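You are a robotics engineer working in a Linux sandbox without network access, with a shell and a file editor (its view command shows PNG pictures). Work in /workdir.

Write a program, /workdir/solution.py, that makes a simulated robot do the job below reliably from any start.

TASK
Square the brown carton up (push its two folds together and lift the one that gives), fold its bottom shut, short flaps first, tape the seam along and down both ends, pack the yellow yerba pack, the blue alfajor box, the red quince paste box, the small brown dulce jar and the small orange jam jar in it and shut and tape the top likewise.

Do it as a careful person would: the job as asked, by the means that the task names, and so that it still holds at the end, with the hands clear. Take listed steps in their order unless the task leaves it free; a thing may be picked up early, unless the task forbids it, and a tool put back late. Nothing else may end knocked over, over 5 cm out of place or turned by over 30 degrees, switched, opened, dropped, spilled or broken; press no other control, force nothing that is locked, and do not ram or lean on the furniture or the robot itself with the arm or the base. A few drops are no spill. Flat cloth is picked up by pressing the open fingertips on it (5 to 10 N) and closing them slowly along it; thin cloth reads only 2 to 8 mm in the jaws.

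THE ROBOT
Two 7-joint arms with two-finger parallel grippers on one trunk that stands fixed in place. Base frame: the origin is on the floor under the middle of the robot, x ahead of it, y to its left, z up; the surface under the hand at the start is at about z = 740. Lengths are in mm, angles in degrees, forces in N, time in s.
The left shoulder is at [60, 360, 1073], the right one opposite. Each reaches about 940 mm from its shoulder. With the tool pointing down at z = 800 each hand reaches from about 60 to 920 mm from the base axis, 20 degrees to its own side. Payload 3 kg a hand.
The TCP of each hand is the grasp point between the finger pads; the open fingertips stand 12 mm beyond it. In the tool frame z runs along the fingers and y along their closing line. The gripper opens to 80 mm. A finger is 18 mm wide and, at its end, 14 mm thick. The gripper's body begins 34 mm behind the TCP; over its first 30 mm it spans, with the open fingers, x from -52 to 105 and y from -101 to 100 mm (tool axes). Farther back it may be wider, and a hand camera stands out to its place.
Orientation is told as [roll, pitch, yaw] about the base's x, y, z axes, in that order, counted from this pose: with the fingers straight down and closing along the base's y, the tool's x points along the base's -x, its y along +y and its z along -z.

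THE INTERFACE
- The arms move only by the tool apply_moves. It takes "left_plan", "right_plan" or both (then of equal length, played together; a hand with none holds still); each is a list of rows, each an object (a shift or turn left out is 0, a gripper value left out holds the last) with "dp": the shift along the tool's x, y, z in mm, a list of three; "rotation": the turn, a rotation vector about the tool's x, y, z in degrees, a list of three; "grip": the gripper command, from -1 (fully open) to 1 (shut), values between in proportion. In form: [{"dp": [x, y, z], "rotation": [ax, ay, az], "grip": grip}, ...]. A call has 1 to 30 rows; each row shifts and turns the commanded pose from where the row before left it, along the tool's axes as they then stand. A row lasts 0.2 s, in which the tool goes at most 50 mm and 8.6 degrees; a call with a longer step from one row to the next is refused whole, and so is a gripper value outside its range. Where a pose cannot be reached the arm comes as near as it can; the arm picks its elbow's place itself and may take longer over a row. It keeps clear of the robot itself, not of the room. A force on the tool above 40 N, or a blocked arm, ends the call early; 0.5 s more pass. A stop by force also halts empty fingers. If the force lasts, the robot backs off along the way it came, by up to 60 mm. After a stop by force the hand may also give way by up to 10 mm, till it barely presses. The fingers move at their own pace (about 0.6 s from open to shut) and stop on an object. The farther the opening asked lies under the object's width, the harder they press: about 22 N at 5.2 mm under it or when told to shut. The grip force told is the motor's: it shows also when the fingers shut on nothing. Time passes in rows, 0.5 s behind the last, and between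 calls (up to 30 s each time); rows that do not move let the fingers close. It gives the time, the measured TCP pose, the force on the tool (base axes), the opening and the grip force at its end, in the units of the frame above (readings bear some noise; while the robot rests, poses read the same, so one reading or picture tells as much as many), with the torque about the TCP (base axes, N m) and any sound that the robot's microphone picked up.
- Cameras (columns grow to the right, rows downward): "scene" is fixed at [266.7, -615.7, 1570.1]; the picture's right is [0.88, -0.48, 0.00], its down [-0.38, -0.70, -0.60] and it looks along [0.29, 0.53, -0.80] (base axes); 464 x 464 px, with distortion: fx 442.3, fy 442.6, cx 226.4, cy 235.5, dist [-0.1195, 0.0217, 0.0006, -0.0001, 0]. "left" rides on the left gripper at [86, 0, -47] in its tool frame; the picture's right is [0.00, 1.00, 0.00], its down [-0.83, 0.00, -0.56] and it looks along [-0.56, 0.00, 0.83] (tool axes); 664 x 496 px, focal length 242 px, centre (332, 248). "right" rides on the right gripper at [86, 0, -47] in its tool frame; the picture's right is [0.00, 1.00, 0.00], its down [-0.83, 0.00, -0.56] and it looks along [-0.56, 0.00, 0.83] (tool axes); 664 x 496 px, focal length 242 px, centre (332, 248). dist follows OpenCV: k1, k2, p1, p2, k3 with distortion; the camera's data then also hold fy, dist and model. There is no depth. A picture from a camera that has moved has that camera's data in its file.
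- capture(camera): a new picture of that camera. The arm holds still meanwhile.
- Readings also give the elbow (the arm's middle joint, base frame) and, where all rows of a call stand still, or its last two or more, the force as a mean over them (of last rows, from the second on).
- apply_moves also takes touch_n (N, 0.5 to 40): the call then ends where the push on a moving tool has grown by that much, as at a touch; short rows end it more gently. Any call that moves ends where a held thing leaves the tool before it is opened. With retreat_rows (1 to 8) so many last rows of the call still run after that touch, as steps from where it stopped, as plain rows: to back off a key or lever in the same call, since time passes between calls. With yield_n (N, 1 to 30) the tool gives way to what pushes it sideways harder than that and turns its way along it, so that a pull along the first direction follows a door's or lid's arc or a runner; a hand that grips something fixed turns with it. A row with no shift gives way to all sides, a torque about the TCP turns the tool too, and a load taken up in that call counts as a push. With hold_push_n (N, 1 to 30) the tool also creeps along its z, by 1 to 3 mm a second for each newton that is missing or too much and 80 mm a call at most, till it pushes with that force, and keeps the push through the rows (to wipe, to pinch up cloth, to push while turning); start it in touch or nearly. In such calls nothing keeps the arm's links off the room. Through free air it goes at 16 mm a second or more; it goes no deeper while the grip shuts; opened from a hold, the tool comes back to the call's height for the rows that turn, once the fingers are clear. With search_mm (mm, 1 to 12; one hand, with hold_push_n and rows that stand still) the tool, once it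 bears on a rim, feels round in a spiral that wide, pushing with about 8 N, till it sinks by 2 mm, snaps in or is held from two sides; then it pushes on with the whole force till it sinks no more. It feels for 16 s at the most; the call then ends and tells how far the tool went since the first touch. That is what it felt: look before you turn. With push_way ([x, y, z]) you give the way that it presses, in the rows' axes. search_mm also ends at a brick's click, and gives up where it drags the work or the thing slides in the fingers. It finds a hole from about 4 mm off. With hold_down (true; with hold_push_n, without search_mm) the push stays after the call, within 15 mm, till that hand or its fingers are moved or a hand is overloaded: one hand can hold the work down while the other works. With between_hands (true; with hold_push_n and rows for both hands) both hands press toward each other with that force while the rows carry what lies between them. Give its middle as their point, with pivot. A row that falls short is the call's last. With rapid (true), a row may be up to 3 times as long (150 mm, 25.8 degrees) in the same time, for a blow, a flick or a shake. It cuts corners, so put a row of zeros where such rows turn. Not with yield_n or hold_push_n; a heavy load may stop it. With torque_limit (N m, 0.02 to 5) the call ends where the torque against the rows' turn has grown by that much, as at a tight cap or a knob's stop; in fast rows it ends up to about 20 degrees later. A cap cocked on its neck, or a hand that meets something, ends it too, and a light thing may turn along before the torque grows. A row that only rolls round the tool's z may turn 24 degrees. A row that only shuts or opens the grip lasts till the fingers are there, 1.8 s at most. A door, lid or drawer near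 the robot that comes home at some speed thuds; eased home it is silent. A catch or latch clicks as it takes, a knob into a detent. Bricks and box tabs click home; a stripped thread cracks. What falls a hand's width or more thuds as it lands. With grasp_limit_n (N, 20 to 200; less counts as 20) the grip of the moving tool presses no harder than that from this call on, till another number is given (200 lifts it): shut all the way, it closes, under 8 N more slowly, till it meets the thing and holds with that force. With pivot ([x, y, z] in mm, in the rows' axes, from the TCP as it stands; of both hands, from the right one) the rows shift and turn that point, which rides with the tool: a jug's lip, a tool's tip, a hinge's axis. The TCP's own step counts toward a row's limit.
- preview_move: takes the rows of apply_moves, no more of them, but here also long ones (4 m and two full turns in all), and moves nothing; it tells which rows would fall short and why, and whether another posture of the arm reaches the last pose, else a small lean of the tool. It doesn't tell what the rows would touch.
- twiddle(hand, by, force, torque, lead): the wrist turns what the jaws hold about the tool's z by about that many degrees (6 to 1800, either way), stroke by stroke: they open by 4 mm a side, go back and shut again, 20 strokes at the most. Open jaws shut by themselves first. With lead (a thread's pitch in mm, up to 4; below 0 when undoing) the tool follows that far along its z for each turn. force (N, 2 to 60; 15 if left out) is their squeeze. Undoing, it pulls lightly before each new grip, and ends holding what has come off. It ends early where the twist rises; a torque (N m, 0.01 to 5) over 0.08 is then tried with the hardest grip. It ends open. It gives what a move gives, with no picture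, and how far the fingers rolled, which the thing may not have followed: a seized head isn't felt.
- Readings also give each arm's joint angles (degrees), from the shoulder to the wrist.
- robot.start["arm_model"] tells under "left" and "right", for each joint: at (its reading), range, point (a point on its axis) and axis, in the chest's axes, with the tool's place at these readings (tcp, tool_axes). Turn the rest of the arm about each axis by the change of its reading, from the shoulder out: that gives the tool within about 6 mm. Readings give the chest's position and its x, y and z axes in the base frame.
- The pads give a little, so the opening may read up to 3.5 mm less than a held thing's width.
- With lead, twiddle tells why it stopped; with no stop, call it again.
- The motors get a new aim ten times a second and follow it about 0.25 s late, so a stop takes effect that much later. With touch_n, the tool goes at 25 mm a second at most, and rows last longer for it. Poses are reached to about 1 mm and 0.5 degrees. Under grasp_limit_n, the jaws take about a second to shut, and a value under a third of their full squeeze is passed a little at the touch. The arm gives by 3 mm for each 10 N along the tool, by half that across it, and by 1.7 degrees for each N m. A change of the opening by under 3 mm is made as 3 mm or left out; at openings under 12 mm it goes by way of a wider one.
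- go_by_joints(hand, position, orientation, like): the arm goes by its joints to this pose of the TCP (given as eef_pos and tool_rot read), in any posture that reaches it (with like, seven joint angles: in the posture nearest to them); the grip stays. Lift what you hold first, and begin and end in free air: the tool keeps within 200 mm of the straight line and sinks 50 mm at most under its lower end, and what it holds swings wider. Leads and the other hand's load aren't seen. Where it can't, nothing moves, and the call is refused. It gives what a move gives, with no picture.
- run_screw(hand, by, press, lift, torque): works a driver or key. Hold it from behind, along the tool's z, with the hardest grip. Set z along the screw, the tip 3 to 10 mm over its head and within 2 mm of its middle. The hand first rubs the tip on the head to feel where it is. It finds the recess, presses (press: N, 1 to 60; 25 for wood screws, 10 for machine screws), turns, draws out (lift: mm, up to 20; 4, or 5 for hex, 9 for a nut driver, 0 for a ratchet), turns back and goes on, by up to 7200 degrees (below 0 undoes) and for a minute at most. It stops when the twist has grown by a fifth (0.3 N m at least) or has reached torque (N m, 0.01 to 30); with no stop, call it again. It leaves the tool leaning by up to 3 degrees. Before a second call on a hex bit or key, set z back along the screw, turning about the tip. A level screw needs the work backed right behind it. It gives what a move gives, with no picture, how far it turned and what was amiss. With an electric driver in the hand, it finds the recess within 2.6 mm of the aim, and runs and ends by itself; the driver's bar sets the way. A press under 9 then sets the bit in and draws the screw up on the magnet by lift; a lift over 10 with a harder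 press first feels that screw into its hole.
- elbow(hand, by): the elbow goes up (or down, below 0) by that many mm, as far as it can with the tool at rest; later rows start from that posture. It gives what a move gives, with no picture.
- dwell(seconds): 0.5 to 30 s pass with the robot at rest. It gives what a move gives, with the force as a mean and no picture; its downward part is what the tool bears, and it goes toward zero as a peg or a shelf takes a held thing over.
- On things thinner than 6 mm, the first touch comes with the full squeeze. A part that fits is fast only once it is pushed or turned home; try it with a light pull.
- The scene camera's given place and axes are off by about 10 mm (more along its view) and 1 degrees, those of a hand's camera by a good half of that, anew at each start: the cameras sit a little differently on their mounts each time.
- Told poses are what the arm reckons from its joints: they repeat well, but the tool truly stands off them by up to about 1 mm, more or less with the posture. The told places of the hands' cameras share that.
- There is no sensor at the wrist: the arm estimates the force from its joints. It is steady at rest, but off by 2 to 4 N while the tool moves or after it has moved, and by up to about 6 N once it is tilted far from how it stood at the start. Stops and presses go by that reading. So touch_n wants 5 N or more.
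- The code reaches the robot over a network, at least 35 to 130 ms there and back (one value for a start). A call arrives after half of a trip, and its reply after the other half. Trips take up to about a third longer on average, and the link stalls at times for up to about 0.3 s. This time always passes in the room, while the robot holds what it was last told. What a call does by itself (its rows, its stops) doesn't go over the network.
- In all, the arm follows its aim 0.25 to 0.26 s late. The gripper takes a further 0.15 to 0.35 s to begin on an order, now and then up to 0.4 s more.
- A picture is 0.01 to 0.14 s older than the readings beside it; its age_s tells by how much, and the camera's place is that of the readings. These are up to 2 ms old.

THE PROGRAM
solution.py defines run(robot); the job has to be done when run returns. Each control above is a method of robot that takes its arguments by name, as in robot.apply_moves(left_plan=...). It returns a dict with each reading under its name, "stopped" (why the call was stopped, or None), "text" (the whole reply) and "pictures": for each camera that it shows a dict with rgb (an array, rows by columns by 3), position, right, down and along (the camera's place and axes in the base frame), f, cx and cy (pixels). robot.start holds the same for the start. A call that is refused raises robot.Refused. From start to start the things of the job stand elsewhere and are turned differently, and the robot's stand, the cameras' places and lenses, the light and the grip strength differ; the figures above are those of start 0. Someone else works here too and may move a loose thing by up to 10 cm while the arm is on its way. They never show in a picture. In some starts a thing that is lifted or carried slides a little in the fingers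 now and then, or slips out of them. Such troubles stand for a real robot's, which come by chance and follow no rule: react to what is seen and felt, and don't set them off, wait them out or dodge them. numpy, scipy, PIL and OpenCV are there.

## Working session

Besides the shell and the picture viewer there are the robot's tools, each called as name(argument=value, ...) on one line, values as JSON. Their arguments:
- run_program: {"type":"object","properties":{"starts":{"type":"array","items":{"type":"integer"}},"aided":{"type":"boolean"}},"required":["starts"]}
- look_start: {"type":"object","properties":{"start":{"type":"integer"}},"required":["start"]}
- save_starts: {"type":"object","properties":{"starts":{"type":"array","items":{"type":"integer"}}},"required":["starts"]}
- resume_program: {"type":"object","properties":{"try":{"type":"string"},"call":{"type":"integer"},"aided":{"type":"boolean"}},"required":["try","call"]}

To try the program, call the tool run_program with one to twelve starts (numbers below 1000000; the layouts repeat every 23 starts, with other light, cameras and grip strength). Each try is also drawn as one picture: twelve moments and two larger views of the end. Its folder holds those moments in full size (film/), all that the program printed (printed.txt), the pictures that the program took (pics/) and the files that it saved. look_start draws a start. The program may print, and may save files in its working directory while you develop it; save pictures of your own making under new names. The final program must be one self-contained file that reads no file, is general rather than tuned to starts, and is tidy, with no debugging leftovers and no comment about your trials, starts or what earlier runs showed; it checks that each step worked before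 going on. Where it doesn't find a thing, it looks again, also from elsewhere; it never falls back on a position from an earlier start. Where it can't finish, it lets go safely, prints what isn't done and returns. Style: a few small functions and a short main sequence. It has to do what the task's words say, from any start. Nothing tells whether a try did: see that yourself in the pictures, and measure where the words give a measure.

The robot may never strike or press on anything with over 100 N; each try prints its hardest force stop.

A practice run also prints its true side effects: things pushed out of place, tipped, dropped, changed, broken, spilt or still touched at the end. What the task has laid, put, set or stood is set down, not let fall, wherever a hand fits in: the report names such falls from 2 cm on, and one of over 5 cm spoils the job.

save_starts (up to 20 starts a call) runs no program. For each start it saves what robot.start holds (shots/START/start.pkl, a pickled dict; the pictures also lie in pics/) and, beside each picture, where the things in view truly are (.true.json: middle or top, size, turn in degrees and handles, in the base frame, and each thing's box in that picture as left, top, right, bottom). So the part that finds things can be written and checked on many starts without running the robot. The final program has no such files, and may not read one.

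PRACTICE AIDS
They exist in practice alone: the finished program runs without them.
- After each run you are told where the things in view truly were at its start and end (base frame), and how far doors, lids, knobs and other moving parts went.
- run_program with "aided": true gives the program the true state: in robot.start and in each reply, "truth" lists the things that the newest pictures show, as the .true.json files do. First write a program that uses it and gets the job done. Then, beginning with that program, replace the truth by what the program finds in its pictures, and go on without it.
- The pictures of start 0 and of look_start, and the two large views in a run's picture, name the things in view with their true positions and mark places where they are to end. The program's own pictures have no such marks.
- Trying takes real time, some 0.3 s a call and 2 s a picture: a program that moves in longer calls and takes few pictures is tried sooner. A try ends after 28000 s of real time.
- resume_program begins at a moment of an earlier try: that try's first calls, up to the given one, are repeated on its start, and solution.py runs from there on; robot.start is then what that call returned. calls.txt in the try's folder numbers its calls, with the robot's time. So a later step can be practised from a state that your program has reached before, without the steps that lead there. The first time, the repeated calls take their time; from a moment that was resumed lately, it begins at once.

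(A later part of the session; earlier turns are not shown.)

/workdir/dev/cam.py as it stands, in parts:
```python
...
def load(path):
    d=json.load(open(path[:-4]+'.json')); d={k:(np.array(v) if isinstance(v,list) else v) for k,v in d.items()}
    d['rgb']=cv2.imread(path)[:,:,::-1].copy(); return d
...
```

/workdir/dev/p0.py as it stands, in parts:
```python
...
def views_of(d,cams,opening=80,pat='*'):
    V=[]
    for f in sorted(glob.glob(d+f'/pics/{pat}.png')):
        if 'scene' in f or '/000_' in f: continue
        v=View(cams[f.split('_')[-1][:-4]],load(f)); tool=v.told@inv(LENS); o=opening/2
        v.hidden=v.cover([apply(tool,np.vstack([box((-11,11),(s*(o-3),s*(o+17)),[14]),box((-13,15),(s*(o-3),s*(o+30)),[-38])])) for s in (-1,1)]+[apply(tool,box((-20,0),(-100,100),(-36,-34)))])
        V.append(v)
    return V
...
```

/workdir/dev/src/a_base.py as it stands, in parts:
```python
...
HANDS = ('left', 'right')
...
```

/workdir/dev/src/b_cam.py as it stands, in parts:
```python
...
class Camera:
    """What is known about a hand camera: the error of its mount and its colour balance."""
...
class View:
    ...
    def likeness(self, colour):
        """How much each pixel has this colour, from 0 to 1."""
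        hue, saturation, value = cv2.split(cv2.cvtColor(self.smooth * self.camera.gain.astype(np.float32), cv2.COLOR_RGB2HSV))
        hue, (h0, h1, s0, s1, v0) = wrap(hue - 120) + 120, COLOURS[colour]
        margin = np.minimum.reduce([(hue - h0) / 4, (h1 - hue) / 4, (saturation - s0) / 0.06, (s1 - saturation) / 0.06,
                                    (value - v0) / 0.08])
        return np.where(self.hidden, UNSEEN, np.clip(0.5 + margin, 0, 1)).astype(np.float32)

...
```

View /workdir/dev/a.png

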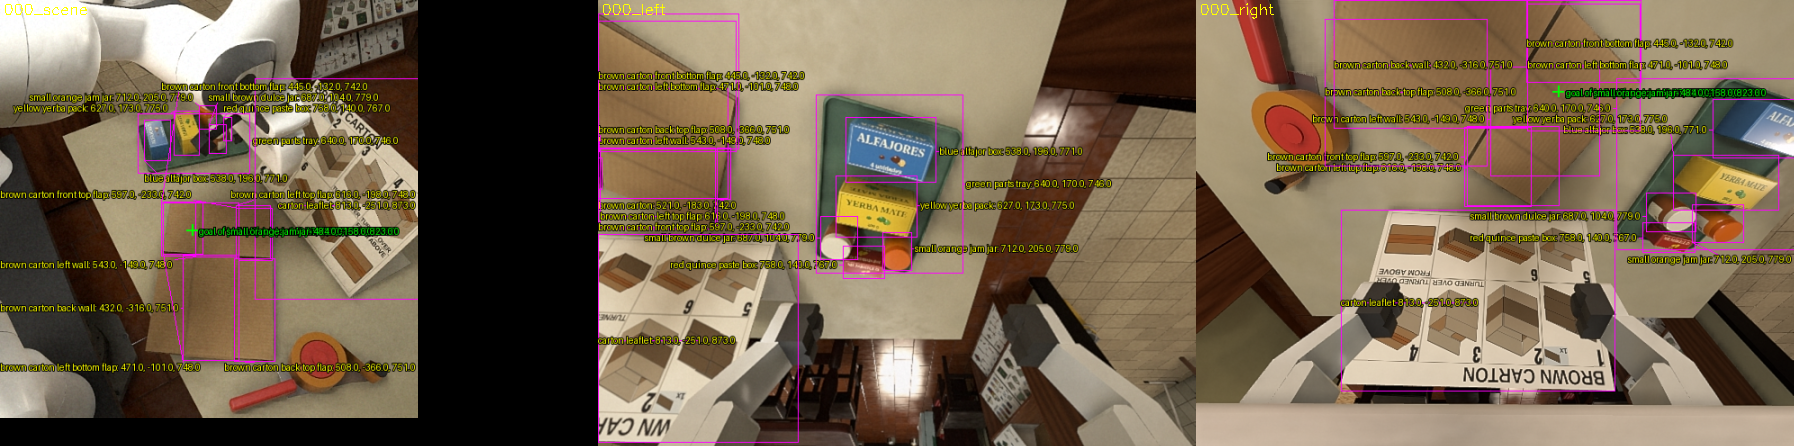

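View /workdir/dev/b.png

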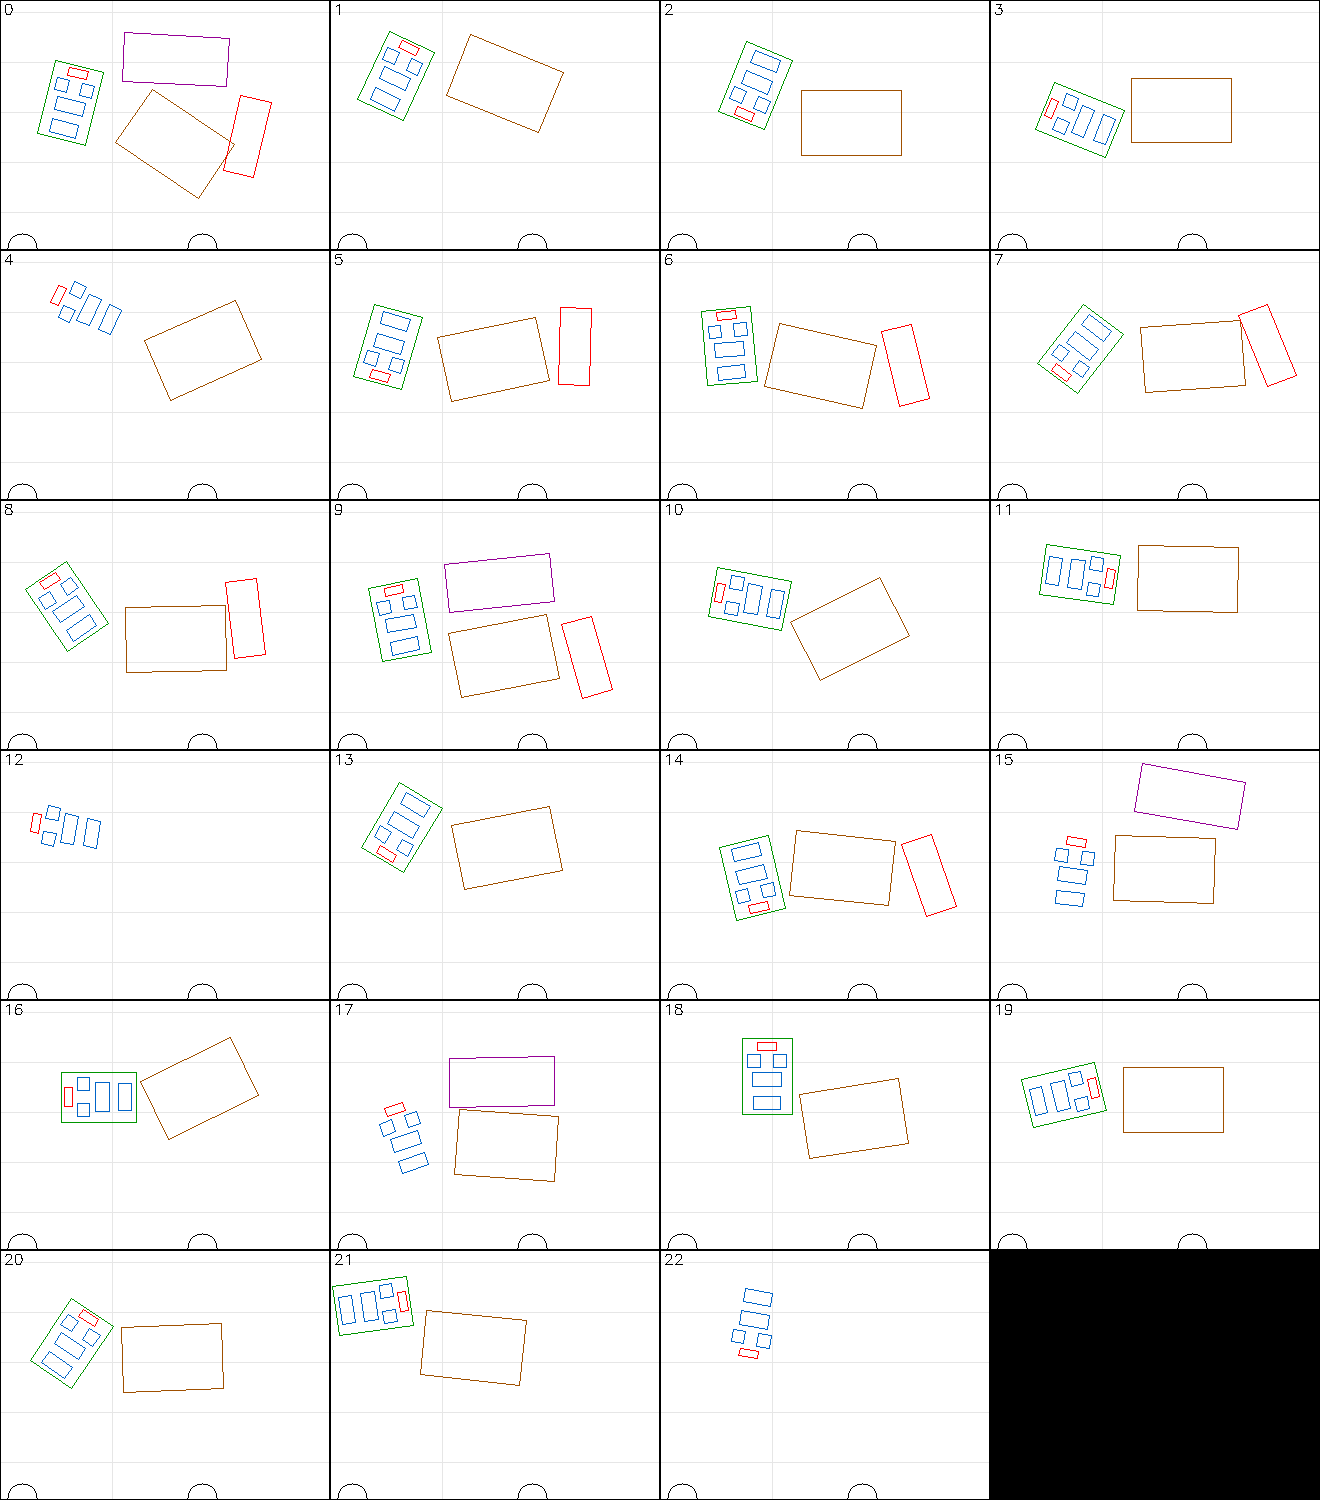

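```bash
cd /workdir/dev; cat > p5.py <<'E'
from p0 import *
M=pickle.load(open('mounts034.pkl','rb')); cams={h:Camera() for h in HANDS}
for h in HANDS: cams[h].mount,cams[h].gain=M[2][h]
COLOURS['carton']=(22,39,0.38,1.1,0.06)
V=views_of('/workdir/runs/066_start2',cams)+views_of('/workdir/runs/055_start2',cams,pat='5*')+views_of('/workdir/runs/045_start2',cams)[-2:]
T=[]
for v in V:
    T.append(cv2.resize(np.vstack([v.rgb,(255*np.dstack([v.likeness('card'),v.likeness('carton'),v.likeness('tape')])).astype(np.uint8)]),None,fx=.62,fy=.62,interpolation=cv2.INTER_AREA))
while len(T)%4: T.append(T[0]*0)
cv2.imwrite('a.png',np.vstack([np.hstack(T[k:k+4]) for k in range(0,len(T),4)])[:,:,::-1])
E
python3 p5.py
```

```text
(no output)
```

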